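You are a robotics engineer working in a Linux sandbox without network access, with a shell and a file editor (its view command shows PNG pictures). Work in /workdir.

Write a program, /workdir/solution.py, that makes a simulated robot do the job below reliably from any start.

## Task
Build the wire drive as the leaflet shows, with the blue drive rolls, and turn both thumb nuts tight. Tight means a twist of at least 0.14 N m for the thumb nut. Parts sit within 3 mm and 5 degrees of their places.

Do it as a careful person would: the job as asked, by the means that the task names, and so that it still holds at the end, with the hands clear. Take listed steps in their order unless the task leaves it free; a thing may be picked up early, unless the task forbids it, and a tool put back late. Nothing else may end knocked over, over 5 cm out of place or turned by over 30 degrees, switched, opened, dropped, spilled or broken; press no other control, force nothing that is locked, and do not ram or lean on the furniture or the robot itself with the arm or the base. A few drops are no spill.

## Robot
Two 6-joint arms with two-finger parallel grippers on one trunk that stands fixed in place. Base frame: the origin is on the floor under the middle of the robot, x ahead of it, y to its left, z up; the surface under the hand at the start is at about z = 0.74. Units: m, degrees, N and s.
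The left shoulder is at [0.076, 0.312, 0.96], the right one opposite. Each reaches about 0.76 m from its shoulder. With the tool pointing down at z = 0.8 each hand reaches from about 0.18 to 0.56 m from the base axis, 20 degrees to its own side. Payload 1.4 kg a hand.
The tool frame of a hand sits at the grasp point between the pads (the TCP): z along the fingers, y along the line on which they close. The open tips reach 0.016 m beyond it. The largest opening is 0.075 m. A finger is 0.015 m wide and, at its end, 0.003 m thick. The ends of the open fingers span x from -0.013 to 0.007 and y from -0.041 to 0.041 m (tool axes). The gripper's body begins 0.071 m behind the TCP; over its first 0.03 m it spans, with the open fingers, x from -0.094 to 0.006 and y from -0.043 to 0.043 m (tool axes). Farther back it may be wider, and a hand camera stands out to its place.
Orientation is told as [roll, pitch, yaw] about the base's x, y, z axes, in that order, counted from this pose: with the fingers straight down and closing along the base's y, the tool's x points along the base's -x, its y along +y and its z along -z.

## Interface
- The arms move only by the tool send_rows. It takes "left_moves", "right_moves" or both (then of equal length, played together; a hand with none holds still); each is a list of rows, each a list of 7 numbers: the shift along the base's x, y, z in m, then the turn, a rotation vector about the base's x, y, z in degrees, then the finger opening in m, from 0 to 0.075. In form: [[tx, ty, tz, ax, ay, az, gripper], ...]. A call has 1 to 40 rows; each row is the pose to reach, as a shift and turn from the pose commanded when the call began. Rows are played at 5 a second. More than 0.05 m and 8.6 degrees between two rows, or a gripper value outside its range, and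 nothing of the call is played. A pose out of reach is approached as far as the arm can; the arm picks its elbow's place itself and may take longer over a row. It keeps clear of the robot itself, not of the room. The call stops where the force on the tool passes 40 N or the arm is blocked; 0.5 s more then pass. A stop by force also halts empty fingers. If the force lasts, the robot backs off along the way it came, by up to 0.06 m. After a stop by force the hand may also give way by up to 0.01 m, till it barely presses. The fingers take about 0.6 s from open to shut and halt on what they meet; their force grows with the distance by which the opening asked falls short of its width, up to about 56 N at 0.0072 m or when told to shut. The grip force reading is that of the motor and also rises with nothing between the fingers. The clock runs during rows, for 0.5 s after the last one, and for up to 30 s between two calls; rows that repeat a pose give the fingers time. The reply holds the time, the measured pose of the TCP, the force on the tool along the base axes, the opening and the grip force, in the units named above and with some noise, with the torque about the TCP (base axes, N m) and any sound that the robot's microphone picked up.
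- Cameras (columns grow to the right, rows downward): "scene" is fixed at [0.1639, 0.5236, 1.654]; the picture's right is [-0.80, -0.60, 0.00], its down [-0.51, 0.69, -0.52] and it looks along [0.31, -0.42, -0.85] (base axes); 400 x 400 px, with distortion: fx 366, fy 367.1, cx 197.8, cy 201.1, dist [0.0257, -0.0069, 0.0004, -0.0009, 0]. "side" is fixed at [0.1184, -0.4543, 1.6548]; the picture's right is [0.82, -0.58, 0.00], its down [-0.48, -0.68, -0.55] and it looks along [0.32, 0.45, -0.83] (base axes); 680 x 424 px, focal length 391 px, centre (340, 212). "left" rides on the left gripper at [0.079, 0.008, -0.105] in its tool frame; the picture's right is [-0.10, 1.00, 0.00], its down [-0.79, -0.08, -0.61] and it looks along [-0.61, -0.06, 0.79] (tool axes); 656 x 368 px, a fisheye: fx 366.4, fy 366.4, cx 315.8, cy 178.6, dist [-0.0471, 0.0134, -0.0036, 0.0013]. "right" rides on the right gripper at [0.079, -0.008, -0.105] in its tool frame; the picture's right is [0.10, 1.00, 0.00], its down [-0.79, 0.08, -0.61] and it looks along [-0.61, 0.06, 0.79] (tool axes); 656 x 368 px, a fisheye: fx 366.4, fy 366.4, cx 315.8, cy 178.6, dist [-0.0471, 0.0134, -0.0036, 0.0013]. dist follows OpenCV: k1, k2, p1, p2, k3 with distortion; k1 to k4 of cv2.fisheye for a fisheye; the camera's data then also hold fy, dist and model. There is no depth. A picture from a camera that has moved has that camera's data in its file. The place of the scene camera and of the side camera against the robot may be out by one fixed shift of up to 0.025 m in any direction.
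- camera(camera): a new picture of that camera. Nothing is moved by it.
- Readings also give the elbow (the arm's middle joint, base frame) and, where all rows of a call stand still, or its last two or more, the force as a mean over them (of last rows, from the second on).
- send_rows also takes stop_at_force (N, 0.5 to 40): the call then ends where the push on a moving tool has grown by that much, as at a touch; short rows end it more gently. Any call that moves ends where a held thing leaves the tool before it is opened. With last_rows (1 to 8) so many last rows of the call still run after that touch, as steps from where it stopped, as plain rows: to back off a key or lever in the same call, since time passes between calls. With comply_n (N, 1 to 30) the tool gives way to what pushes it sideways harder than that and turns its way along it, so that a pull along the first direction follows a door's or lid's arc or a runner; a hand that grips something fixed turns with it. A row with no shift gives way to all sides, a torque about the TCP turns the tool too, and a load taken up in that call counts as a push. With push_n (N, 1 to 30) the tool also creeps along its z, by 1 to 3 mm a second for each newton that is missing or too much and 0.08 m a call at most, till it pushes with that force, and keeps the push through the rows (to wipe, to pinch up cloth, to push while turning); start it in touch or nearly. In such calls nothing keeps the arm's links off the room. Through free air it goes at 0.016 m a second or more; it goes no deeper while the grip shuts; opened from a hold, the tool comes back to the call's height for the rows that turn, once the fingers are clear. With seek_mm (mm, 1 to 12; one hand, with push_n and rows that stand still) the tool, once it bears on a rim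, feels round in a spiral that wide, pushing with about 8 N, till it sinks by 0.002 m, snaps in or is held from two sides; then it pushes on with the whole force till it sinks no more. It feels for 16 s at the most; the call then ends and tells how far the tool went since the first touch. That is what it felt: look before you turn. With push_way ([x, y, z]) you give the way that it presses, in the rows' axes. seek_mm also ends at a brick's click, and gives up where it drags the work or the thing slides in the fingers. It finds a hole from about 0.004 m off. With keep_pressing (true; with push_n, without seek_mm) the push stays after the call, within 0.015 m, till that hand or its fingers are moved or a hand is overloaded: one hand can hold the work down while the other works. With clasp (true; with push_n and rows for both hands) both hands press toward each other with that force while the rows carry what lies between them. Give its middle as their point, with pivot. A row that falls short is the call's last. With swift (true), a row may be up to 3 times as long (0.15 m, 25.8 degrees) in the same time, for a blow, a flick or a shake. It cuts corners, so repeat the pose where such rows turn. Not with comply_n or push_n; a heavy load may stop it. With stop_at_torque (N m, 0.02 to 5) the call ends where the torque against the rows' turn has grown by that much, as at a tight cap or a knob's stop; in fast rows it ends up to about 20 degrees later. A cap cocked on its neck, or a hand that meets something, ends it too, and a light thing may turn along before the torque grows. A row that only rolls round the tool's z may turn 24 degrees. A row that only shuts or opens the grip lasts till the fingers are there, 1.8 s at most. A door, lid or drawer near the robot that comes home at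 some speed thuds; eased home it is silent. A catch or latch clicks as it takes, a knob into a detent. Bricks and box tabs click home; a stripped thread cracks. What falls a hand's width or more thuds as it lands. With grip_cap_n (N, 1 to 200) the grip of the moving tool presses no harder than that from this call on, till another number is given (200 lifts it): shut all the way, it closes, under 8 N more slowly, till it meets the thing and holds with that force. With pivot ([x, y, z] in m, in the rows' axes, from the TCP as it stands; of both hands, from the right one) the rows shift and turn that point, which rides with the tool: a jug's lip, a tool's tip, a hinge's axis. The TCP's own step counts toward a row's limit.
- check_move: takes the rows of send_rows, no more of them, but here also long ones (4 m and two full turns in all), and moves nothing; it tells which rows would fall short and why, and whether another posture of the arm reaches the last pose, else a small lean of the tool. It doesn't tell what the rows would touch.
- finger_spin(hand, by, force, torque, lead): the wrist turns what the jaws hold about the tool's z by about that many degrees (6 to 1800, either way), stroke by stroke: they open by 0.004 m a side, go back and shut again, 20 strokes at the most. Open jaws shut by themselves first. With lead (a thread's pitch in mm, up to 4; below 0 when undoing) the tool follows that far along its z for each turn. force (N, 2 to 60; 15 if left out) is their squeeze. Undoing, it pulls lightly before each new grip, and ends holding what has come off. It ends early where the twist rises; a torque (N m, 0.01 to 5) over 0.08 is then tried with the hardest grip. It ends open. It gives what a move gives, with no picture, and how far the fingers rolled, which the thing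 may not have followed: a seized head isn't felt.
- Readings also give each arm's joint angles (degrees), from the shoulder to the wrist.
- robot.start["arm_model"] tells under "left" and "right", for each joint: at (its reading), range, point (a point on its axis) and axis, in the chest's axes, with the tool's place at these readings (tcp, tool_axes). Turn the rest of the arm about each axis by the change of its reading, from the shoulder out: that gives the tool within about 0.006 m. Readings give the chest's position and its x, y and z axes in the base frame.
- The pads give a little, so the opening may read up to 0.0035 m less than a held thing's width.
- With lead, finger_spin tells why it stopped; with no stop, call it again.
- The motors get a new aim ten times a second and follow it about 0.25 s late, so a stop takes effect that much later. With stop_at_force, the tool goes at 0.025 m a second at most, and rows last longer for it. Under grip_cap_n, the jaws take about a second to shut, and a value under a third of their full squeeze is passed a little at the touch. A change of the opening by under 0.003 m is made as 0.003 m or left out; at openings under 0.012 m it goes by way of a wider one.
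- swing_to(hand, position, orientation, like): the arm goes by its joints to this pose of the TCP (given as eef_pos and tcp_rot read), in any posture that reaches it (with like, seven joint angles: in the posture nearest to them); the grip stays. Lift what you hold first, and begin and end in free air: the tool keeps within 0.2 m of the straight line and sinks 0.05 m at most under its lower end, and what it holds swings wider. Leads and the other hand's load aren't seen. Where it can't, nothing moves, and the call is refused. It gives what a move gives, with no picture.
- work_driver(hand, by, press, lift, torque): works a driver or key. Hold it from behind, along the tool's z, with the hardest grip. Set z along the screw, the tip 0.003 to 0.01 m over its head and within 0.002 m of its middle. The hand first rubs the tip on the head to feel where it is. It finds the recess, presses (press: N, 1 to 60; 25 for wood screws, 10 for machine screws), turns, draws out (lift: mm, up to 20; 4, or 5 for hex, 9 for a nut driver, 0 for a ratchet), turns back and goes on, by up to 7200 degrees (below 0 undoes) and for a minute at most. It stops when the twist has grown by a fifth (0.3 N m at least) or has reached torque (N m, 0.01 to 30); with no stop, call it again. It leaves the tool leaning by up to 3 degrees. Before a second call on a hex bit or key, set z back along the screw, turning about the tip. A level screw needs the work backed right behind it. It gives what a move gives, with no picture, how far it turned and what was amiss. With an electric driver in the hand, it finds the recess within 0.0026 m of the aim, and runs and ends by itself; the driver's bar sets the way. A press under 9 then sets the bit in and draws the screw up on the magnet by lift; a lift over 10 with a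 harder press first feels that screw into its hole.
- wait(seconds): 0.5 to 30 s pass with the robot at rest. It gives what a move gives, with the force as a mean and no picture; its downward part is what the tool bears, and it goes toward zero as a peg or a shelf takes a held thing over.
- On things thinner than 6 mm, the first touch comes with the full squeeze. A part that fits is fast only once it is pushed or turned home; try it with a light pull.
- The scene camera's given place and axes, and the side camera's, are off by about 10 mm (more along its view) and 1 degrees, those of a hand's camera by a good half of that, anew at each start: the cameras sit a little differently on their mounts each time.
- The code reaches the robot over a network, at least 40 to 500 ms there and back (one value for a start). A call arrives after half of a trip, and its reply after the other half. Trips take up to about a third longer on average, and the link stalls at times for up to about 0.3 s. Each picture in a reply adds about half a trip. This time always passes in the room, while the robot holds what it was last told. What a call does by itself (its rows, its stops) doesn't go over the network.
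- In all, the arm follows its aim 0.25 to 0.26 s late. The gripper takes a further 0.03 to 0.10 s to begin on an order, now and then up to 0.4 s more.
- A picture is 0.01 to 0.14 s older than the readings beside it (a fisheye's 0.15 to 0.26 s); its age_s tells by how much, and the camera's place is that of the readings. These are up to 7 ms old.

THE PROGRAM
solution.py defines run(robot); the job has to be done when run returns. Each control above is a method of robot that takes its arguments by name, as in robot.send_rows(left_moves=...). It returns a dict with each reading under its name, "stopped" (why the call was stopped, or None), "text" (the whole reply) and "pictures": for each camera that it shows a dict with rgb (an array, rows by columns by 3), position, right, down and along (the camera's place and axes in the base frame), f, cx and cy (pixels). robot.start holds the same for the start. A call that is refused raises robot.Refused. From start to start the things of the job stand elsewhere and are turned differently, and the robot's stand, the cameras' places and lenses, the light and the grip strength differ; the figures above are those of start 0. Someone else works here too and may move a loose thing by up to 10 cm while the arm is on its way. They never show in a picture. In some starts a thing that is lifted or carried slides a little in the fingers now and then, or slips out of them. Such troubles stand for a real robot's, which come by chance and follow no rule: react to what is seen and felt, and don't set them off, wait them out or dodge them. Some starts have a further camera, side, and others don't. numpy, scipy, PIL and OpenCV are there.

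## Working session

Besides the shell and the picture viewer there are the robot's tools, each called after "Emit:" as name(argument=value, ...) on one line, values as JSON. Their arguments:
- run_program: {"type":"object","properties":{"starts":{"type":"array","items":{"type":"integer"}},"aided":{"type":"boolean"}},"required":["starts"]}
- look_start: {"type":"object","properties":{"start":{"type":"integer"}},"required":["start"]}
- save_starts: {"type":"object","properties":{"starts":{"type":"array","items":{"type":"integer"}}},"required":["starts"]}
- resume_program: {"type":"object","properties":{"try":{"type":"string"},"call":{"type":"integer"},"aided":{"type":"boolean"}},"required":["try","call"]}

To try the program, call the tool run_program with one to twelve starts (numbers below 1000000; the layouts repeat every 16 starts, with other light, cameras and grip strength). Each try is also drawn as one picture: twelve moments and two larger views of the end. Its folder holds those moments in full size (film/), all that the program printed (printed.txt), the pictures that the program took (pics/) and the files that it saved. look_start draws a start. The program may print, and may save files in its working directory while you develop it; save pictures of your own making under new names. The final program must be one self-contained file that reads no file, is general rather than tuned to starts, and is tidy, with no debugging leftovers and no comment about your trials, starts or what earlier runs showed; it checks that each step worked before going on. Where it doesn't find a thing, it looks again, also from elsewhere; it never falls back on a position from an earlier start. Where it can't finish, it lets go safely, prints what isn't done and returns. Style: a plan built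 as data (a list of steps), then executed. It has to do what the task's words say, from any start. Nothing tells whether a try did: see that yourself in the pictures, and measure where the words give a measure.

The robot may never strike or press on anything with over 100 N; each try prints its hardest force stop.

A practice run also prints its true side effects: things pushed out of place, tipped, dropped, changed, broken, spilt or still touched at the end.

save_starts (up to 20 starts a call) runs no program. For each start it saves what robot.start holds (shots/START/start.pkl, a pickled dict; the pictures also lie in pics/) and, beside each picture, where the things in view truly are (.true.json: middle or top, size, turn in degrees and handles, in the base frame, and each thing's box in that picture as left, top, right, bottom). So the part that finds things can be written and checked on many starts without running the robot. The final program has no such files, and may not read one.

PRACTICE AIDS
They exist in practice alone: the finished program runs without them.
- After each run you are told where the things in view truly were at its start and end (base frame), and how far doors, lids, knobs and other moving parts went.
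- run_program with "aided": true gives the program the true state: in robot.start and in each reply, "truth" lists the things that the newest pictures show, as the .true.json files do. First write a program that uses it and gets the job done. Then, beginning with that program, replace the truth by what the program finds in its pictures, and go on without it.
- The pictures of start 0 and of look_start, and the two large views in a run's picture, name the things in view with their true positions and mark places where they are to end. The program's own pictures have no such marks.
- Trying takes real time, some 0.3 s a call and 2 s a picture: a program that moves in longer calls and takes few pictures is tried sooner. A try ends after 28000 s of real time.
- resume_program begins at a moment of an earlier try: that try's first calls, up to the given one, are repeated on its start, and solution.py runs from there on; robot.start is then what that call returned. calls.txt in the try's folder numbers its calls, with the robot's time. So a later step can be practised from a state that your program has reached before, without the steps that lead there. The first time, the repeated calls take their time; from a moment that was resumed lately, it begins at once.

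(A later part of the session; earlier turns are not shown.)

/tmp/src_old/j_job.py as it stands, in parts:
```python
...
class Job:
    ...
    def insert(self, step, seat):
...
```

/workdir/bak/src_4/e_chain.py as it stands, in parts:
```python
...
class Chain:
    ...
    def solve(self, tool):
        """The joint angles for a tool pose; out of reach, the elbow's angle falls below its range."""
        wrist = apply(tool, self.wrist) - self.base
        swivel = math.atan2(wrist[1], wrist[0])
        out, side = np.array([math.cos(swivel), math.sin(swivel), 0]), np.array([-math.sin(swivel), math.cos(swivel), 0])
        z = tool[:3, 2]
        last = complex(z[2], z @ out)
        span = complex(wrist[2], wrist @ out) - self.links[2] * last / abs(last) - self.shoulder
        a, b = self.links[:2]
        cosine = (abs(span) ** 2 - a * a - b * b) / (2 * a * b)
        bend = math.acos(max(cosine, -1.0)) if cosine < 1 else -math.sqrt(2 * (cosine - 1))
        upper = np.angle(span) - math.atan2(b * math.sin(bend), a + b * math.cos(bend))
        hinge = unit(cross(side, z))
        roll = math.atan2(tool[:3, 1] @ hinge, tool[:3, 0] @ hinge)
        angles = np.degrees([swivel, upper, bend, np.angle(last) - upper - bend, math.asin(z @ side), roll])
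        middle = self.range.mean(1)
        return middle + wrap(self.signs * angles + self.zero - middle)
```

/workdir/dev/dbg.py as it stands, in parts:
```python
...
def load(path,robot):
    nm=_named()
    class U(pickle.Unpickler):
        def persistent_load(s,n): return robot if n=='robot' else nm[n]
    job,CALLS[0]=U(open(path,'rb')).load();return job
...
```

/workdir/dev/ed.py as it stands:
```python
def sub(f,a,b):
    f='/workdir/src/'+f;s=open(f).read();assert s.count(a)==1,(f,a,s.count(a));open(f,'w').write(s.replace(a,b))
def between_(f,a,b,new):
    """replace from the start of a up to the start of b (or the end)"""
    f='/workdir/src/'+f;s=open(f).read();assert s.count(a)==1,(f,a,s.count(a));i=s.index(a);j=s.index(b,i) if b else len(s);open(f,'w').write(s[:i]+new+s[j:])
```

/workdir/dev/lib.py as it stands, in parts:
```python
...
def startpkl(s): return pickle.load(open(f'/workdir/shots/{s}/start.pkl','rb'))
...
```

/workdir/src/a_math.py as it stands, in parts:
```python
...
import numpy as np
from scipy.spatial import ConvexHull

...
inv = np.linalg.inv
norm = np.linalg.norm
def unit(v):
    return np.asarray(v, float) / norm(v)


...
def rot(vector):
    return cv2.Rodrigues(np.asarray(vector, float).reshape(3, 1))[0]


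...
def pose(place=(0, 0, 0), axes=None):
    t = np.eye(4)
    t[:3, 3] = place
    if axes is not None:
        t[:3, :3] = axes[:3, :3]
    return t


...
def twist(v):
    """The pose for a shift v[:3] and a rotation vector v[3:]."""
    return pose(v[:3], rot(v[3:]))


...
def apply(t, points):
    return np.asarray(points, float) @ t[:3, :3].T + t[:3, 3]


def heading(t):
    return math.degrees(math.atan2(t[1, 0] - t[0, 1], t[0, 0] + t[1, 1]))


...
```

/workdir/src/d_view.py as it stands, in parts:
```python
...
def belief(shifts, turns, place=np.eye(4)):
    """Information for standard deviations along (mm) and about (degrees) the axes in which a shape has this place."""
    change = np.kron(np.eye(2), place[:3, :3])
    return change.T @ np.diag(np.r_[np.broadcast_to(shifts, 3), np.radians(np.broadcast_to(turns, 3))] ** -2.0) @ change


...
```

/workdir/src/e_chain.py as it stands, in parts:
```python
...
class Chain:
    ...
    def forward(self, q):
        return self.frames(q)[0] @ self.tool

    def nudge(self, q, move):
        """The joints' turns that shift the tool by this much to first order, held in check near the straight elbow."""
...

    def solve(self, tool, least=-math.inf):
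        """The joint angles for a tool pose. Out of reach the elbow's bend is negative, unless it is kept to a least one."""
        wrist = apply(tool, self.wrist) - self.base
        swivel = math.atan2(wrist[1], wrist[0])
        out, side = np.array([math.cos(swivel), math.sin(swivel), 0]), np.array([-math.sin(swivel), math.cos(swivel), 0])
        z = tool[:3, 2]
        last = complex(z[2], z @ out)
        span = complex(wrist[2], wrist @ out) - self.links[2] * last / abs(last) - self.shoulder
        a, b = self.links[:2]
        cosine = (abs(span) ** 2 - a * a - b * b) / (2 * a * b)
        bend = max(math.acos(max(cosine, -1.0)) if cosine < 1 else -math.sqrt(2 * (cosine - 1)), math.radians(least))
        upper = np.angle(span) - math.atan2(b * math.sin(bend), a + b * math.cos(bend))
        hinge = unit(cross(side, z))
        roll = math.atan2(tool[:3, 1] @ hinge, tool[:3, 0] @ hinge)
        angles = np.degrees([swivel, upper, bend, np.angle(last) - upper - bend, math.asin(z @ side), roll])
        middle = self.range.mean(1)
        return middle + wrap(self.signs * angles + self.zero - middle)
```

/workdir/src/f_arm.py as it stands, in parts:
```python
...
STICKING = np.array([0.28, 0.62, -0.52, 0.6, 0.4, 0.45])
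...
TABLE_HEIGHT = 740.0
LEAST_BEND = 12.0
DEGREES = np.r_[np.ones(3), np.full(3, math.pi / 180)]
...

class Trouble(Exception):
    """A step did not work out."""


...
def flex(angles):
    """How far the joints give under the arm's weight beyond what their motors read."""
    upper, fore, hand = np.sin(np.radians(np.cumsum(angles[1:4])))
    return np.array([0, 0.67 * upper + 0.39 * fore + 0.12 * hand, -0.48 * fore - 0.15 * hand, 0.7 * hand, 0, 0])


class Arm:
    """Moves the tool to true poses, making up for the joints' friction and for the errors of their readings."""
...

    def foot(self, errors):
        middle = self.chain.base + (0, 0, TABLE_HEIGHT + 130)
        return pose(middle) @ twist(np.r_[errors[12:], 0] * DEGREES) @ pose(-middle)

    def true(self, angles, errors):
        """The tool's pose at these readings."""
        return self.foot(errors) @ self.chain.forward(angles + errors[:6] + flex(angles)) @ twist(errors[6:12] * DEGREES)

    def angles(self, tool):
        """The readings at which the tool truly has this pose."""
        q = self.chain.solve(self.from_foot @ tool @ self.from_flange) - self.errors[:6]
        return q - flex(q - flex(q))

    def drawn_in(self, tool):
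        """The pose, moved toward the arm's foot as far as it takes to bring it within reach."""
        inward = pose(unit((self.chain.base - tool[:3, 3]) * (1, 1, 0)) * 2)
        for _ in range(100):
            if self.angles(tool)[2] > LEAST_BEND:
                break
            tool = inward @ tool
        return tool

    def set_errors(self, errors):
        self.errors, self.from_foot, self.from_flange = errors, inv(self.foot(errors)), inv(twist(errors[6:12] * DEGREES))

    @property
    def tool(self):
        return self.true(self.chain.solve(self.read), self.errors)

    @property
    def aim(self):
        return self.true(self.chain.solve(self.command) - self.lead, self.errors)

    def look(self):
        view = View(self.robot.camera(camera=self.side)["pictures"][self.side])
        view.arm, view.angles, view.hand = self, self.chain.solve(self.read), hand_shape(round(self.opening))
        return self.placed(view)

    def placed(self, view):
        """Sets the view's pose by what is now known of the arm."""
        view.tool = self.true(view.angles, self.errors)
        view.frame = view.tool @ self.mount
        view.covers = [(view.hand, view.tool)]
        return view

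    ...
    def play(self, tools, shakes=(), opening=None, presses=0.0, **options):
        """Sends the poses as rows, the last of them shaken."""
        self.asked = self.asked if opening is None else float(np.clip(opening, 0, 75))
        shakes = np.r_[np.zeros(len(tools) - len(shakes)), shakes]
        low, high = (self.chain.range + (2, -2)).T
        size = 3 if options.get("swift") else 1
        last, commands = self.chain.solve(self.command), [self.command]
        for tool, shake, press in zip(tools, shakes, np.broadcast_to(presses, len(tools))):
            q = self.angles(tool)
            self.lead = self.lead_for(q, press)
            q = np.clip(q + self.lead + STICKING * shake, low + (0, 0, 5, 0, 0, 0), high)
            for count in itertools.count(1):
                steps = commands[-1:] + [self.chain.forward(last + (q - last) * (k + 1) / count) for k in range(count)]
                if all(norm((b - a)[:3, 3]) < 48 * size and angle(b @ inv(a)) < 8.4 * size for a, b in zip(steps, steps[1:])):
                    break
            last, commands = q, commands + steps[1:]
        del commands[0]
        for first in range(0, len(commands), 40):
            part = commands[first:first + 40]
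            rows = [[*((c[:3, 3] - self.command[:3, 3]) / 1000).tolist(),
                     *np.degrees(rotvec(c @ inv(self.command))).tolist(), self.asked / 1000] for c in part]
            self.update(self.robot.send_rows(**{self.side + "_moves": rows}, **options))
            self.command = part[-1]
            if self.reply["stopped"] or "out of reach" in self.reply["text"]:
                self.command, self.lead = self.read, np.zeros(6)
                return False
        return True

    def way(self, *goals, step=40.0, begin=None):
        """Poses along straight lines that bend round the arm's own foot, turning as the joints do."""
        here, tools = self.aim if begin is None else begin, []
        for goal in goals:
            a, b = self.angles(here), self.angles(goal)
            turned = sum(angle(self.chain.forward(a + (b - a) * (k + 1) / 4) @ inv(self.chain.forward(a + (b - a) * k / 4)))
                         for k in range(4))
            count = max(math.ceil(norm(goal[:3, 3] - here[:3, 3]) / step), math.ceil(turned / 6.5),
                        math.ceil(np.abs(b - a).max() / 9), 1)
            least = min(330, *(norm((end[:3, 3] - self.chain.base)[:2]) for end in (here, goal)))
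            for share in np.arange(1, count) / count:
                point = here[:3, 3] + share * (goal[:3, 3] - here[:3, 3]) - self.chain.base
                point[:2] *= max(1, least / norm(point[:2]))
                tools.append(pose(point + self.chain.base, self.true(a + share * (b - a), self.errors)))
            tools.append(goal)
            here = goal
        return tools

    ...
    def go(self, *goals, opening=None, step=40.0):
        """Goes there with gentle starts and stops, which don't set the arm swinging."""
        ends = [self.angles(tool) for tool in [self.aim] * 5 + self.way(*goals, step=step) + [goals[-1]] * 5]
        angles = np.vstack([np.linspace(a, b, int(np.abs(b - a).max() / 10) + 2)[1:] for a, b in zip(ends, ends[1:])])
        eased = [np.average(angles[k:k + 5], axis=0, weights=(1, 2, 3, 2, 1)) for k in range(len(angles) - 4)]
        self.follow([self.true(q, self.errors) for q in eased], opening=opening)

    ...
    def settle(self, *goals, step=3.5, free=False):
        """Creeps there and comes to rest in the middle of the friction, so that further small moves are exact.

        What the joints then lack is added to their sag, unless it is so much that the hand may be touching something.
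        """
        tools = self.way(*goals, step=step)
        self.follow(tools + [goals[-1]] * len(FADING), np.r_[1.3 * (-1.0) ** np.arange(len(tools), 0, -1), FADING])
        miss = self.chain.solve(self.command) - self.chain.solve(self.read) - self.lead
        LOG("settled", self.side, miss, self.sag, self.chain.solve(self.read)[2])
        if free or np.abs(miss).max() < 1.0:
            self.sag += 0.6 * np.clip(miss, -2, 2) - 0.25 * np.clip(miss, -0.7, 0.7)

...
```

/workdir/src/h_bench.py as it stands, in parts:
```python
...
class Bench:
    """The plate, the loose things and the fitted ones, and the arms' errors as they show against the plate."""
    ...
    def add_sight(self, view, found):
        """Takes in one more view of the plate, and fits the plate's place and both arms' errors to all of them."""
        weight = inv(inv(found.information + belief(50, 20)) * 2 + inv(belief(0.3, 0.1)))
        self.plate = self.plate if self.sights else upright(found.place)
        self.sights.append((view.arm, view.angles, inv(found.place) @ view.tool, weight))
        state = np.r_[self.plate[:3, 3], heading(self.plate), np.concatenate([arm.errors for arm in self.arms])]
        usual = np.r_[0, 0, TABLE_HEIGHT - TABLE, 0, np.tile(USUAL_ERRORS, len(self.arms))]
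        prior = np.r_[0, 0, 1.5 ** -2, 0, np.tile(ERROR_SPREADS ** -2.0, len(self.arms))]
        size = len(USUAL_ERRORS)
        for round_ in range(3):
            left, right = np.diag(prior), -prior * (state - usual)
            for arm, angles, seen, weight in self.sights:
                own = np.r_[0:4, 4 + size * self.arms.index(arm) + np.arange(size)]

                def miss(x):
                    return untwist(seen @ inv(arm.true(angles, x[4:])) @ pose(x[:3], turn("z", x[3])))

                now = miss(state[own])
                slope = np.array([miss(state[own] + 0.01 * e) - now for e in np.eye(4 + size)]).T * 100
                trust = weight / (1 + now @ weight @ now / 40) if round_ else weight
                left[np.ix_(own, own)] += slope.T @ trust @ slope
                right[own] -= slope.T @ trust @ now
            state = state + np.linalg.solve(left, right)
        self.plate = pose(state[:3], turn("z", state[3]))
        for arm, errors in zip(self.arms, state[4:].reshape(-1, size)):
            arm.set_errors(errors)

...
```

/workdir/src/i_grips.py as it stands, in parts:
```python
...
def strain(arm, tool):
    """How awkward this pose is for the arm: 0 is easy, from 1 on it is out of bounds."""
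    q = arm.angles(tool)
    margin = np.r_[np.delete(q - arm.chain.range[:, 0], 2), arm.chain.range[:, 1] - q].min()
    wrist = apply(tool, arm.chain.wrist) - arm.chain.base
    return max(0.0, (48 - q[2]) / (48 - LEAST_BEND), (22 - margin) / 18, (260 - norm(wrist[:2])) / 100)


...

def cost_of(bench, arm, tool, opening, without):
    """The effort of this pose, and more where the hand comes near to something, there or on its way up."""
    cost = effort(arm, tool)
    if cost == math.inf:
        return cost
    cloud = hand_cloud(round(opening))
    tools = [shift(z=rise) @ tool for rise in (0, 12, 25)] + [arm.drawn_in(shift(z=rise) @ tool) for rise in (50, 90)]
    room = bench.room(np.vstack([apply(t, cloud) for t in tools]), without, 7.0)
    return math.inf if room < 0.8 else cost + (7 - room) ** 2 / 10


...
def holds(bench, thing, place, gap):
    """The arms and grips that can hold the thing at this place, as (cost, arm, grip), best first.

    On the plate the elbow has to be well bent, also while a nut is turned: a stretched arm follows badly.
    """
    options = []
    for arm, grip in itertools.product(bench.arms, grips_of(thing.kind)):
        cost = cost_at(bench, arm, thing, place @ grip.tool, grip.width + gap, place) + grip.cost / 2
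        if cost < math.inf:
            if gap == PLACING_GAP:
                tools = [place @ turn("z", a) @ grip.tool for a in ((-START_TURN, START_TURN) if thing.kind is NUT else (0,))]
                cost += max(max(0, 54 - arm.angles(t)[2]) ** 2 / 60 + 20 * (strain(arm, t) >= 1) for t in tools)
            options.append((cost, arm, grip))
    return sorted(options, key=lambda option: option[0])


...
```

```bash
cd /workdir; python3 - <<'E'
import sys;sys.path.insert(0,'dev')
from ed import *
sub('e_chain.py','''    def solve(self, tool, least=-math.inf):
        """The joint angles for a tool pose. Out of reach the elbow's bend is negative, unless it is kept to a least one."""
''','''    def bend(self, q):
        return q[2] - self.zero[2]

    def solve(self, tool):
        """The joint angles for a tool pose; out of reach, the elbow's bend is negative."""
''')
sub('e_chain.py','''        bend = max(math.acos(max(cosine, -1.0)) if cosine < 1 else -math.sqrt(2 * (cosine - 1)), math.radians(least))
''','''        bend = math.acos(max(cosine, -1.0)) if cosine < 1 else -math.sqrt(2 * (cosine - 1))
''')
between_('f_arm.py','LEAST_BEND = 12.0','\n\nclass Trouble','''LEAST_BEND = 10.0
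FOLD = np.array([0, -0.49, 1, -0.51, 0, 0])  # bends the elbow and draws the hand straight in
DEGREES = np.r_[np.ones(3), np.full(3, math.pi / 180)]
# What the readings miss: the six joints' offsets, the flange's shift and turn, a shift that the joints make, and the foot's tilt.
# That shift and the swivel's offset mostly make up for the way the wrist's offsets displace the tool.
USUAL_ERRORS = np.r_[0, 0.06, 0.45, 0, 0, 0, -0.8, 0, -4.1, 0, 0.2, 0, 4.5, 0, -8.8, 0, -1.04]
ERROR_SPREADS = np.diag([0.3, 0.35, 0.4, 3, 1.8, 2.6, 1, 0.9, 0.8, 0.2, 0.2, 0.12, 2.2, 2.6, 1.5, 0.2, 0.3])
ERROR_SPREADS[[0, 12, 14], [4, 3, 3]] = 0.3 * 1.8, 4.3 * 3, -0.62 * 3
''')
sub('f_arm.py','np.array([0, 0.67 * upper + 0.39 * fore + 0.12 * hand, -0.48 * fore - 0.15 * hand, 0.7 * hand, 0, 0])','np.array([0, 0.59 * upper + 0.11 * fore + 0.22 * hand, 0.16 * fore + 0.08 * hand, 0.23 * hand, 0, 0])')
between_('f_arm.py','    def foot(self, errors):','    def look(self):','''    def foot(self, errors):
        middle = self.chain.base + (0, 0, TABLE_HEIGHT + 130)
        return pose(middle + (0, 0, 6.2), rot(np.radians([*errors[15:], 0]))) @ pose(-middle)

    def set_errors(self, errors):
        self.errors, self.ends = errors, (self.foot(errors), twist(errors[6:12] * DEGREES))
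        self.undo = [inv(end) for end in self.ends]

    def drift(self, readings, errors):
        """How far the joints truly stand from these readings."""
        return errors[:6] + flex(readings) + self.chain.nudge(readings, errors[12:15])

    def true(self, readings, errors):
        """The tool's pose at these readings."""
        return self.foot(errors) @ self.chain.forward(readings + self.drift(readings, errors)) @ twist(errors[6:12] * DEGREES)

    def angles(self, tool):
        """The joints' true angles at this true pose."""
        return self.chain.solve(self.undo[0] @ tool @ self.undo[1])

    def pose_at(self, angles):
        return self.ends[0] @ self.chain.forward(angles) @ self.ends[1]

    def angles_read(self, read):
        """The joints' true angles when the robot tells this pose."""
        readings = self.chain.solve(read)
        return readings + self.drift(readings, self.errors)

    def pull(self, angles):
        """The elbow's true bend falls short of its reading by about this number, divided by that reading."""
        return -45 * self.chain.nudge(angles + FOLD * (45 - self.chain.bend(angles)), self.errors[12:15])[2]

    def spare(self, angles):
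        """The part of the elbow's bend that commands can still take out."""
        square = self.chain.bend(angles) * abs(self.chain.bend(angles)) + 4 * min(self.pull(angles), 0)
        return math.copysign(math.sqrt(abs(square)), square)

    def readings(self, angles):
        """The readings at these true angles, or as near to them as the arm can stretch."""
        pull, wanted = self.pull(angles), self.chain.bend(angles)
        bend = max(wanted, math.sqrt(LEAST_BEND ** 2 - 4 * min(pull, 0)))
        readings = angles + FOLD * ((bend + math.sqrt(bend ** 2 + 4 * pull)) / 2 - wanted)
        for _ in range(4):
            readings = angles + FOLD * (bend - wanted) - self.drift(readings, self.errors)
        return readings

    def drawn_in(self, tool):
        """The pose, moved toward the arm's foot as far as it takes to bring it within reach."""
        inward = pose(unit((self.chain.base - tool[:3, 3]) * (1, 1, 0)) * 2)
        for _ in range(100):
            if self.spare(self.angles(tool)) > LEAST_BEND:
                break
            tool = inward @ tool
        return tool

    @property
    def tool(self):
        return self.pose_at(self.angles_read(self.read))

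    @property
    def aim(self):
        return self.pose_at(self.angles_read(self.command) - self.lead)

''')
sub('f_arm.py','view.arm, view.angles, view.hand = self','view.arm, view.readings, view.hand = self')
sub('f_arm.py','self.true(view.angles, self.errors)','self.true(view.readings, self.errors)')
sub('f_arm.py','q = np.clip(q + self.lead + STICKING * shake, low + (0, 0, 5, 0, 0, 0), high)','q = np.clip(self.readings(q + self.lead + STICKING * shake), low, high)')
sub('f_arm.py','self.true(a + share * (b - a), self.errors)','self.pose_at(a + share * (b - a))')
sub('f_arm.py','[self.true(q, self.errors) for q in eased]','[self.pose_at(q) for q in eased]')
sub('f_arm.py','miss = self.chain.solve(self.command) - self.chain.solve(self.read) - self.lead','miss = self.angles_read(self.command) - self.angles_read(self.read) - self.lead')
sub('f_arm.py','self.sag, self.chain.solve(self.read)[2])','self.sag, self.chain.bend(self.angles_read(self.read)))')
sub('h_bench.py','(view.arm, view.angles, inv','(view.arm, view.readings, inv')
sub('h_bench.py','''        prior = np.r_[0, 0, 1.5 ** -2, 0, np.tile(ERROR_SPREADS ** -2.0, len(self.arms))]
''','''        prior = block_diag(np.diag([0, 0, 1.5 ** -2, 0]), *[inv(ERROR_SPREADS @ ERROR_SPREADS.T)] * len(self.arms))
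''')
sub('h_bench.py','left, right = np.diag(prior), -prior * (state - usual)','left, right = prior.copy(), prior @ (usual - state)')
sub('h_bench.py','for arm, angles, seen, weight in self.sights','for arm, readings, seen, weight in self.sights')
sub('h_bench.py','arm.true(angles, x[4:])','arm.true(readings, x[4:])')
sub('a_math.py','from scipy.spatial','from scipy.linalg import block_diag\nfrom scipy.spatial')
between_('i_grips.py','    q = arm.angles(tool)\n    margin','def cost_of','''    q, (low, high) = arm.angles(tool), arm.chain.range.T
    stretch = (34 - arm.spare(q)) / (34 - LEAST_BEND)
    if stretch >= 1:
        return stretch
    margin = min(np.r_[np.delete(angles - low, 2), high - angles].min() for angles in (q, arm.readings(q)))
    wrist = apply(tool, arm.chain.wrist) - arm.chain.base
    return max(0.0, stretch, (22 - margin) / 18, (260 - norm(wrist[:2])) / 100)


def effort(arm, tool):
    worst, q = strain(arm, tool), arm.angles(tool)
    return math.inf if worst >= 1 else 3 * worst ** 2 + (q[5] / 110) ** 2 + (max(0, 75 - arm.chain.bend(q)) / 70) ** 2


''')
sub('i_grips.py','max(0, 54 - arm.angles(t)[2]) ** 2','max(0, 39 - arm.chain.bend(arm.angles(t))) ** 2')
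E
cd dev; cat > t_model4.py <<'E'
from lib import *
import lib as L
L.LOG=lambda *a:None
old='old' in sys.argv
if old:
    for _f in sorted(glob.glob('/workdir/bak/src_4/*.py')): exec(compile(open(_f).read(),_f,'exec'),vars(L))
class O: pass
allr=[]
for f in sorted(glob.glob('/workdir/v/data_*.pkl')):
    s,arms,out=pickle.load(open(f,'rb'));d=startpkl(s)
    L.mount_of=lambda *a:np.eye(4)
    B=L.Bench([L.Arm(None,n,d) for n in ('left','right')]);A={a.side:a for a in B.arms}
    first=out[0][1];cal=[o for o in out if o[1]==first][:6]+[o for o in out if o[1]!=first and (s==108 or o[0]>30)][:5]
    for k,side,ang,sn,w,sc in cal:
        v=O();v.arm=A[side];v.angles=v.readings=ang;v.tool=v.arm.true(ang,v.arm.errors);fd=O();fd.place=v.tool@inv(sn);fd.information=2*inv(inv(w)-inv(belief(0.3,0.1)))
        B.add_sight(v,fd)
    r=np.array([((inv(B.plate)@A[o[1]].true(o[2],A[o[1]].errors))-o[3])[:3,3] for o in out if (o[0]>85 or s==108) and o[3][2,3]<110])
    n=norm(r,axis=1);allr+=list(n)
    print(s,B.plate[:3,3],'%.1f'%heading(B.plate),len(r),'median %.1f p90 %.1f max %.1f'%(np.median(n),np.percentile(n,90),n.max()),[a.errors[[3,12]].round(1) for a in B.arms])
print(np.percentile(allr,(50,75,90,97,99)))
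E
python3 t_model4.py old; python3 t_model4.py
```

```text
103 [497.73  42.88 790.6 ] -90.6 81 median 1.7 p90 3.4 max 21.5 [array([ -2.5, -11.2]), array([ 4.8, 11.2])]
109 [510.01  52.34 790.23] -89.6 103 median 1.9 p90 3.3 max 12.1 [array([ 0.5, 11.3]), array([ -3.5, -11.3])]
105 [499.74  51.52 789.69] -89.9 89 median 1.9 p90 4.4 max 6.1 [array([-0.4,  0.3]), array([-0.3, -0.3])]
106 [492.47  45.59 790.87] -90.3 93 median 1.8 p90 3.1 max 6.1 [array([3. , 4.2]), array([ 1.6, -4.2])]
107 [498.34  47.9  790.52] -90.0 101 median 1.4 p90 3.1 max 4.3 [array([-1.1, -6.9]), array([3.5, 6.9])]
108 [485.71  51.84 790.82] -90.3 10 median 1.3 p90 14.1 max 15.3 [array([ 6.3, 10.4]), array([  0.6, -10.4])]
110 [483.77  46.82 791.55] -90.6 136 median 2.4 p90 3.9 max 6.5 [array([5.6, 2.9]), array([ 4.4, -2.9])]
111 [498.69  50.89 790.59] -89.9 78 median 1.2 p90 2.3 max 4.5 [array([-0.3, -5.9]), array([1.9, 5.9])]
112 [504.62  54.44 790.38] -89.5 99 median 1.9 p90 3.2 max 4.4 [array([-0.2, -1.1]), array([-0.9,  1.1])]
113 [498.66  52.97 790.67] -89.7 85 median 1.6 p90 2.8 max 3.6 [array([1.3, 1.1]), array([-0.2, -1.1])]
114 [499.05  46.28 790.67] -90.3 108 median 1.7 p90 3.0 max 7.6 [array([2.8, 8.6]), array([-0.8, -8.6])]
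115 [504.16  44.07 790.13] -90.6 94 median 2.0 p90 3.8 max 33.2 [array([ -4.5, -15.8]), array([ 3.5, 15.8])]
120 [ 385.84 -323.48  789.93] -135.5 85 median 1.1 p90 1.9 max 5.4 [array([-1.9, -4.5]), array([1.8, 4.5])]
125 [512.07  52.26 790.44] -89.9 88 median 2.1 p90 3.6 max 5.2 [array([ 0.7, 11.2]), array([ -3.3, -11.2])]
[1.76 2.5  3.29 4.43 6.34]
103 [504.31  47.23 790.67] -89.9 81 median 1.5 p90 2.5 max 21.3 [array([-2.9, -7.3]), array([ 4.2, 23.2])]
109 [501.1   47.01 789.7 ] -90.0 103 median 1.4 p90 2.7 max 13.7 [array([0.1, 4.6]), array([ -4.7, -20. ])]
105 [501.69  50.14 788.95] -89.9 89 median 1.7 p90 3.4 max 5.2 [array([-0.5,  2.6]), array([-0.8,  0.4])]
106 [503.82  47.95 790.95] -89.9 93 median 1.6 p90 2.6 max 5.4 [array([ 2.5, 15.9]), array([ 1.1, 10.2])]
107 [505.09  49.95 790.45] -89.8 101 median 1.3 p90 2.6 max 4.2 [array([-1.5, -0.7]), array([ 2.8, 17.1])]
108 [501.85  50.7  790.15] -90.4 10 median 1.2 p90 1.8 max 2.3 [array([ 5.7, 30.6]), array([0.1, 4.4])]
110 [505.45  49.08 791.14] -90.3 136 median 1.5 p90 2.4 max 5.4 [array([ 5. , 27.1]), array([ 3.8, 23.1])]
111 [504.86  50.28 790.73] -90.0 78 median 1.1 p90 2.3 max 3.7 [array([-0.7,  1.2]), array([ 1.5, 12.3])]
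112 [504.12  51.67 790.45] -89.8 99 median 1.8 p90 3.0 max 4.4 [array([-0.7,  0.7]), array([-1.4, -1.4])]
113 [503.45  50.89 791.17] -90.0 85 median 1.4 p90 2.5 max 3.1 [array([0.9, 8. ]), array([-0.7,  2.5])]
114 [505.67  48.07 790.71] -90.0 108 median 1.5 p90 2.7 max 7.7 [array([ 2.4, 15.2]), array([-1.4, -1. ])]
115 [503.43  48.48 790.39] -89.9 94 median 1.5 p90 2.9 max 27.0 [array([ -5.3, -17.5]), array([ 3.2, 20.1])]
120 [ 392.15 -322.42  790.03] -135.1 85 median 1.2 p90 1.9 max 5.5 [array([-1.9, -2.8]), array([ 1.5, 10.7])]
125 [503.24  47.42 790.12] -90.3 88 median 1.5 p90 2.8 max 5.3 [array([0.3, 5.4]), array([ -4.6, -19.2])]
[1.46 2.01 2.68 3.51 5.04]
```

```bash
cd /workdir; wc -l src/*; cat src/a_math.py src/e_chain.py src/f_arm.py
```

```text
    91 src/a_math.py
   126 src/b_shape.py
    46 src/c_hand.py
   124 src/c_parts.py
    90 src/d_kinds.py
   203 src/d_view.py
    77 src/e_chain.py
   241 src/f_arm.py
   196 src/g_find.py
   100 src/h_bench.py
   207 src/i_grips.py
   218 src/j_scout.py
    61 src/k_plan.py
   445 src/l_job.py
  2225 total
import cmath
import functools
import itertools
import math

import cv2
import numpy as np
from scipy.linalg import block_diag
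from scipy.spatial import ConvexHull


# ---------------------------------------------------------------- poses (4 x 4, millimetres)

DOWN = np.diag([-1.0, 1.0, -1.0, 1.0])
inv = np.linalg.inv
norm = np.linalg.norm


def unit(v):
    return np.asarray(v, float) / norm(v)


def wrap(degrees, period=360.0):
    return (degrees + period / 2) % period - period / 2


def rot(vector):
    return cv2.Rodrigues(np.asarray(vector, float).reshape(3, 1))[0]


def rotvec(matrix):
    r = matrix[:3, :3]
    v = np.array([r[2, 1] - r[1, 2], r[0, 2] - r[2, 0], r[1, 0] - r[0, 1]]) / 2
    sine, cosine = norm(v), (np.trace(r) - 1) / 2
    if sine < 1e-9:
        return v if cosine > 0 else cv2.Rodrigues(np.ascontiguousarray(r))[0].ravel()
    return v * math.atan2(sine, cosine) / sine


def pose(place=(0, 0, 0), axes=None):
    t = np.eye(4)
    t[:3, 3] = place
    if axes is not None:
        t[:3, :3] = axes[:3, :3]
    return t


def shift(x=0.0, y=0.0, z=0.0):
    return pose((x, y, z))


def turn(axis, degrees):
    return pose(axes=rot(np.eye(3)["xyz".index(axis)] * math.radians(degrees)))


def twist(v):
    """The pose for a shift v[:3] and a rotation vector v[3:]."""
    return pose(v[:3], rot(v[3:]))


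def untwist(t):
    return np.r_[t[:3, 3], rotvec(t)]


def apply(t, points):
    return np.asarray(points, float) @ t[:3, :3].T + t[:3, 3]


def heading(t):
    return math.degrees(math.atan2(t[1, 0] - t[0, 1], t[0, 0] + t[1, 1]))


def lean(t):
    return math.degrees(math.acos(min(1.0, max(-1.0, t[2, 2]))))


def angle(t):
    return math.degrees(norm(rotvec(t)))


def upright(t):
    return pose(t[:3, 3], turn("z", heading(t)))


def between(a, b, share):
    return pose(a[:3, 3] + share * (b[:3, 3] - a[:3, 3]),
                rot(share * rotvec(b @ inv(a))) @ a[:3, :3])


def cross(a, b):
    return a[..., [1, 2, 0]] * b[..., [2, 0, 1]] - a[..., [2, 0, 1]] * b[..., [1, 2, 0]]


# ---------------------------------------------------------------- an arm's joints

JOINTS = [0, 1, 3, 4, 5, 6]


class Chain:
    """The six joints of one arm: a swivel, three parallel hinges, and two wrist axes that meet."""

    def __init__(self, start, side):
        model = start["arm_model"][side]
        chest = pose(np.array(start["chest position"]) * 1000, np.array(start["chest axes"]).T)
        self.rest = np.array(model["at"], float)[JOINTS]
        self.range = np.array(model["range"], float)[JOINTS]
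        self.points = apply(chest, np.array(model["point"])[JOINTS] * 1000)
        self.axes = np.array([unit(chest[:3, :3] @ a) for a in np.array(model["axis"])[JOINTS]])
        u, _, v = np.linalg.svd(np.array(model["tool_axes"]).T)
        self.tool = chest @ pose(np.array(model["tcp"]) * 1000, u @ v)
        along = np.linalg.lstsq(np.c_[self.axes[5], -self.axes[4]], self.points[4] - self.points[5], rcond=None)[0]
        wrist = self.points[5] + along[0] * self.axes[5]
        self.wrist = apply(inv(self.tool), wrist)
        self.base = self.points[0] * (1, 1, 0)
        out = cross(self.axes[1], np.array([0, 0, 1.0]))
        joints = [complex(p[2], (p - self.base) @ out) for p in (*self.points[1:4], wrist)]
        self.shoulder, self.links = joints[0], np.abs(np.diff(joints))
        self.zero = 0.0
        self.signs = np.array([np.sign(self.axes[0, 2]), 1, 1, 1, 1, 1])
        for k in (4, 5):
            change = self.solve(self.forward(self.rest + np.eye(6)[k])) - self.solve(self.tool)
            self.signs[k] = np.sign(change[k])
        self.zero = self.rest - self.solve(self.tool)

    def frames(self, q):
        """How each link has moved from its rest, and the joints' points and axes."""
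        moved, points, axes = np.eye(4), [], []
        for point, axis, change in zip(self.points, self.axes, np.radians(q - self.rest)):
            points.append(apply(moved, point))
            axes.append(moved[:3, :3] @ axis)
            r = rot(axis * change)
            moved = moved @ pose(point - r @ point, r)
        return moved, np.array(points), np.array(axes)

    def forward(self, q):
        return self.frames(q)[0] @ self.tool

    def nudge(self, q, move):
        """The joints' turns that shift the tool by this much to first order, held in check near the straight elbow."""
        swivel, upper, bend, wrist, aside, _ = np.radians((q - self.zero) * self.signs).tolist()
        a, b, c = (cmath.rect(*link) for link in zip(self.links, (upper, upper + bend, upper + bend + wrist)))
        flat = complex(*move[:2]) * cmath.rect(1, -swivel)
        swing, last = flat.imag / (self.shoulder + a + b + c).imag, c / abs(c)
        pitch = swing * last.real * math.tan(aside)
        span = (complex(move[2], flat.real) - 1j * c * pitch) / abs(a * b) * math.sin(bend) / (math.sin(bend) ** 2 + 0.009)
        first, second = (span * b.conjugate()).real, -(span * a.conjugate()).real
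        return self.signs * np.degrees([swing, first, second - first, pitch - second, -swing * last.imag, swing * last.real / math.cos(aside)])

    def bend(self, q):
        return q[2] - self.zero[2]

    def solve(self, tool):
        """The joint angles for a tool pose; out of reach, the elbow's bend is negative."""
        wrist = apply(tool, self.wrist) - self.base
        swivel = math.atan2(wrist[1], wrist[0])
        out, side = np.array([math.cos(swivel), math.sin(swivel), 0]), np.array([-math.sin(swivel), math.cos(swivel), 0])
        z = tool[:3, 2]
        last = complex(z[2], z @ out)
        span = complex(wrist[2], wrist @ out) - self.links[2] * last / abs(last) - self.shoulder
        a, b = self.links[:2]
        cosine = (abs(span) ** 2 - a * a - b * b) / (2 * a * b)
        bend = math.acos(max(cosine, -1.0)) if cosine < 1 else -math.sqrt(2 * (cosine - 1))
        upper = np.angle(span) - math.atan2(b * math.sin(bend), a + b * math.cos(bend))
        hinge = unit(cross(side, z))
        roll = math.atan2(tool[:3, 1] @ hinge, tool[:3, 0] @ hinge)
        angles = np.degrees([swivel, upper, bend, np.angle(last) - upper - bend, math.asin(z @ side), roll])
        middle = self.range.mean(1)
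        return middle + wrap(self.signs * angles + self.zero - middle)


# ---------------------------------------------------------------- moving one arm

# The joints stick within about these angles of their aim. Shaking the aim by as much lets them creep to it.
STICKING = np.array([0.28, 0.62, -0.52, 0.6, 0.4, 0.45])
STIFFNESS = np.array([1400.0, 1400, 1500, 165, 165, 165])  # N mm per degree
FADING = (2.2, -2.0, 1.8, -1.6, 1.4, -1.2, 1.0, -0.8, 0.0, 0.0)
TABLE_HEIGHT = 740.0
LEAST_BEND = 10.0
FOLD = np.array([0, -0.49, 1, -0.51, 0, 0])  # bends the elbow and draws the hand straight in
DEGREES = np.r_[np.ones(3), np.full(3, math.pi / 180)]
# What the readings miss: the six joints' offsets, the flange's shift and turn, a shift that the joints make, and the foot's tilt.
# That shift and the swivel's offset mostly make up for the way the wrist's offsets displace the tool.
USUAL_ERRORS = np.r_[0, 0.06, 0.45, 0, 0, 0, -0.8, 0, -4.1, 0, 0.2, 0, 4.5, 0, -8.8, 0, -1.04]
ERROR_SPREADS = np.diag([0.3, 0.35, 0.4, 3, 1.8, 2.6, 1, 0.9, 0.8, 0.2, 0.2, 0.12, 2.2, 2.6, 1.5, 0.2, 0.3])
ERROR_SPREADS[[0, 12, 14], [4, 3, 3]] = 0.3 * 1.8, 4.3 * 3, -0.62 * 3


class Trouble(Exception):
    """A step did not work out."""


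def read_pose(reply, side):
    roll, pitch, yaw = reply[side + "_tcp_rot"]
    return pose(np.array(reply[side + "_eef_pos"]) * 1000, turn("z", yaw) @ turn("y", pitch) @ turn("x", roll) @ DOWN)


def pointing(yaw, tilt):
    """The tool pointing down, then tipped away from its camera and turned about the upright."""
    return turn("z", yaw) @ turn("y", -tilt) @ DOWN


def mount_of(view, tool, opening):
    """The camera's true pose in the tool's frame, from where the fingers show in its picture."""
    view.frame = given = inv(tool) @ view.given
    shape, fits = hand_shape(round(opening)), []
    for depth in (-14, -7, 0, 7, 14):
        place = pose(given[:3, 2] * depth)
        for _, old, new in best_slides(view, shape, place, (), 50, 2):
            start = pose(place[:3, 3] + (view.rays(new) - view.rays(old)) * 110)
            fits.append(fit([view], shape, start, belief(7, 0.35), expected=np.eye(4), sigmas=(4, 3, 2, 1.4, 1, 0.8)))
    return inv(max(fits, key=lambda f: f.score).place) @ given


def flex(angles):
    """How far the joints give under the arm's weight beyond what their motors read."""
    upper, fore, hand = np.sin(np.radians(np.cumsum(angles[1:4])))
    return np.array([0, 0.59 * upper + 0.11 * fore + 0.22 * hand, 0.16 * fore + 0.08 * hand, 0.23 * hand, 0, 0])


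class Arm:
    """Moves the tool to true poses, making up for the joints' friction and for the errors of their readings."""

    def __init__(self, robot, side, start):
        self.robot, self.side = robot, side
        self.chain = Chain(start, side)
        self.set_errors(USUAL_ERRORS)
        self.sag = np.array([0, -0.2, -0.12, 0, 0, 0])
        self.update(start)
        self.command, self.lead, self.load = self.read, np.zeros(6), None
        self.outward = 1 if side == "left" else -1
        self.home = self.polar(40 * self.outward, 270, TABLE_HEIGHT + 250, 0)
        self.asked = min(self.opening, 75.0)
        self.lens = View(start["pictures"][side])
        self.mount = mount_of(self.lens, self.read, self.opening)

    def polar(self, bearing, radius, height, tilt, yaw=0):
        """The tool's pose this far from the arm's foot, facing away from it."""
        return pose(apply(pose(self.chain.base, turn("z", bearing)), (radius, 0, height)), pointing(bearing + yaw, tilt))

    def update(self, reply):
        self.reply = reply
        self.read = read_pose(reply, self.side)
        self.opening = reply[self.side + "_opening"] * 1000
        self.moment = np.array(reply[self.side + "_moment"], float)

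    def foot(self, errors):
        middle = self.chain.base + (0, 0, TABLE_HEIGHT + 130)
        return pose(middle + (0, 0, 6.2), rot(np.radians([*errors[15:], 0]))) @ pose(-middle)

    def set_errors(self, errors):
        self.errors, self.ends = errors, (self.foot(errors), twist(errors[6:12] * DEGREES))
        self.undo = [inv(end) for end in self.ends]

    def drift(self, readings, errors):
        """How far the joints truly stand from these readings."""
        return errors[:6] + flex(readings) + self.chain.nudge(readings, errors[12:15])

    def true(self, readings, errors):
        """The tool's pose at these readings."""
        return self.foot(errors) @ self.chain.forward(readings + self.drift(readings, errors)) @ twist(errors[6:12] * DEGREES)

    def angles(self, tool):
        """The joints' true angles at this true pose."""
        return self.chain.solve(self.undo[0] @ tool @ self.undo[1])

    def pose_at(self, angles):
        return self.ends[0] @ self.chain.forward(angles) @ self.ends[1]

    def angles_read(self, read):
        """The joints' true angles when the robot tells this pose."""
        readings = self.chain.solve(read)
        return readings + self.drift(readings, self.errors)

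    def pull(self, angles):
        """The elbow's true bend falls short of its reading by about this number, divided by that reading."""
        return -45 * self.chain.nudge(angles + FOLD * (45 - self.chain.bend(angles)), self.errors[12:15])[2]

    def spare(self, angles):
        """The part of the elbow's bend that commands can still take out."""
        square = self.chain.bend(angles) * abs(self.chain.bend(angles)) + 4 * min(self.pull(angles), 0)
        return math.copysign(math.sqrt(abs(square)), square)

    def readings(self, angles):
        """The readings at these true angles, or as near to them as the arm can stretch."""
        pull, wanted = self.pull(angles), self.chain.bend(angles)
        bend = max(wanted, math.sqrt(LEAST_BEND ** 2 - 4 * min(pull, 0)))
        readings = angles + FOLD * ((bend + math.sqrt(bend ** 2 + 4 * pull)) / 2 - wanted)
        for _ in range(4):
            readings = angles + FOLD * (bend - wanted) - self.drift(readings, self.errors)
        return readings

    def drawn_in(self, tool):
        """The pose, moved toward the arm's foot as far as it takes to bring it within reach."""
        inward = pose(unit((self.chain.base - tool[:3, 3]) * (1, 1, 0)) * 2)
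        for _ in range(100):
            if self.spare(self.angles(tool)) > LEAST_BEND:
                break
            tool = inward @ tool
        return tool

    @property
    def tool(self):
        return self.pose_at(self.angles_read(self.read))

    @property
    def aim(self):
        return self.pose_at(self.angles_read(self.command) - self.lead)

    def look(self):
        view = View(self.robot.camera(camera=self.side)["pictures"][self.side])
        view.arm, view.readings, view.hand = self, self.chain.solve(self.read), hand_shape(round(self.opening))
        return self.placed(view)

    def placed(self, view):
        """Sets the view's pose by what is now known of the arm."""
        view.tool = self.true(view.readings, self.errors)
        view.frame = view.tool @ self.mount
        view.covers = [(view.hand, view.tool)]
        return view

    def lead_for(self, angles, press):
        """How far the joints' aims must lead to bear the load's weight, and to press its foot down with this force."""
        if self.load is None:
            return self.sag.copy()
        moved, points, axes = self.chain.frames(angles)
        place, kind = moved @ self.chain.tool @ self.load.held, self.load.kind
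        middle, foot = (cross(axes, point - points)[:, 2] for point in apply(place, (kind.shape.centre, (0, 0, 0))))
        return self.sag + (middle * kind.weight - foot * press) / STIFFNESS

    def play(self, tools, shakes=(), opening=None, presses=0.0, **options):
        """Sends the poses as rows, the last of them shaken."""
        self.asked = self.asked if opening is None else float(np.clip(opening, 0, 75))
        shakes = np.r_[np.zeros(len(tools) - len(shakes)), shakes]
        low, high = (self.chain.range + (2, -2)).T
        size = 3 if options.get("swift") else 1
        last, commands = self.chain.solve(self.command), [self.command]
        for tool, shake, press in zip(tools, shakes, np.broadcast_to(presses, len(tools))):
            q = self.angles(tool)
            self.lead = self.lead_for(q, press)
            q = np.clip(self.readings(q + self.lead + STICKING * shake), low, high)
            for count in itertools.count(1):
                steps = commands[-1:] + [self.chain.forward(last + (q - last) * (k + 1) / count) for k in range(count)]
                if all(norm((b - a)[:3, 3]) < 48 * size and angle(b @ inv(a)) < 8.4 * size for a, b in zip(steps, steps[1:])):
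                    break
            last, commands = q, commands + steps[1:]
        del commands[0]
        for first in range(0, len(commands), 40):
            part = commands[first:first + 40]
            rows = [[*((c[:3, 3] - self.command[:3, 3]) / 1000).tolist(),
                     *np.degrees(rotvec(c @ inv(self.command))).tolist(), self.asked / 1000] for c in part]
            self.update(self.robot.send_rows(**{self.side + "_moves": rows}, **options))
            self.command = part[-1]
            if self.reply["stopped"] or "out of reach" in self.reply["text"]:
                self.command, self.lead = self.read, np.zeros(6)
                return False
        return True

    def way(self, *goals, step=40.0, begin=None):
        """Poses along straight lines that bend round the arm's own foot, turning as the joints do."""
        here, tools = self.aim if begin is None else begin, []
        for goal in goals:
            a, b = self.angles(here), self.angles(goal)
            turned = sum(angle(self.chain.forward(a + (b - a) * (k + 1) / 4) @ inv(self.chain.forward(a + (b - a) * k / 4)))
                         for k in range(4))
            count = max(math.ceil(norm(goal[:3, 3] - here[:3, 3]) / step), math.ceil(turned / 6.5),
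                        math.ceil(np.abs(b - a).max() / 9), 1)
            least = min(330, *(norm((end[:3, 3] - self.chain.base)[:2]) for end in (here, goal)))
            for share in np.arange(1, count) / count:
                point = here[:3, 3] + share * (goal[:3, 3] - here[:3, 3]) - self.chain.base
                point[:2] *= max(1, least / norm(point[:2]))
                tools.append(pose(point + self.chain.base, self.pose_at(a + share * (b - a))))
            tools.append(goal)
            here = goal
        return tools

    def follow(self, tools, shakes=(), opening=None):
        if not self.play(tools, shakes, opening):
            raise Trouble("the %s arm stopped short: %s" % (self.side, self.reply["stopped"] or "out of reach"))

    def go(self, *goals, opening=None, step=40.0):
        """Goes there with gentle starts and stops, which don't set the arm swinging."""
        ends = [self.angles(tool) for tool in [self.aim] * 5 + self.way(*goals, step=step) + [goals[-1]] * 5]
        angles = np.vstack([np.linspace(a, b, int(np.abs(b - a).max() / 10) + 2)[1:] for a, b in zip(ends, ends[1:])])
        eased = [np.average(angles[k:k + 5], axis=0, weights=(1, 2, 3, 2, 1)) for k in range(len(angles) - 4)]
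        self.follow([self.pose_at(q) for q in eased], opening=opening)

    def rest(self):
        """Waits till the arm has stopped swinging: a picture is older than the readings beside it."""
        moves = [math.inf]
        while max(moves[-2:]) > 0.6 and len(moves) < 14:
            before = self.read
            self.update(self.robot.wait(seconds=(0.8, 0.5)[len(moves) % 2]))
            moves.append(norm((self.read - before)[:3, 3]))
        LOG("rest", *np.round(moves[1:], 1))

    def settle(self, *goals, step=3.5, free=False):
        """Creeps there and comes to rest in the middle of the friction, so that further small moves are exact.

        What the joints then lack is added to their sag, unless it is so much that the hand may be touching something.
        """
        tools = self.way(*goals, step=step)
        self.follow(tools + [goals[-1]] * len(FADING), np.r_[1.3 * (-1.0) ** np.arange(len(tools), 0, -1), FADING])
        miss = self.angles_read(self.command) - self.angles_read(self.read) - self.lead
        LOG("settled", self.side, miss, self.sag, self.chain.bend(self.angles_read(self.read)))
        if free or np.abs(miss).max() < 1.0:
            self.sag += 0.6 * np.clip(miss, -2, 2) - 0.25 * np.clip(miss, -0.7, 0.7)

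    def grip(self, opening, **options):
        self.play([self.aim], opening=opening, **options)
```

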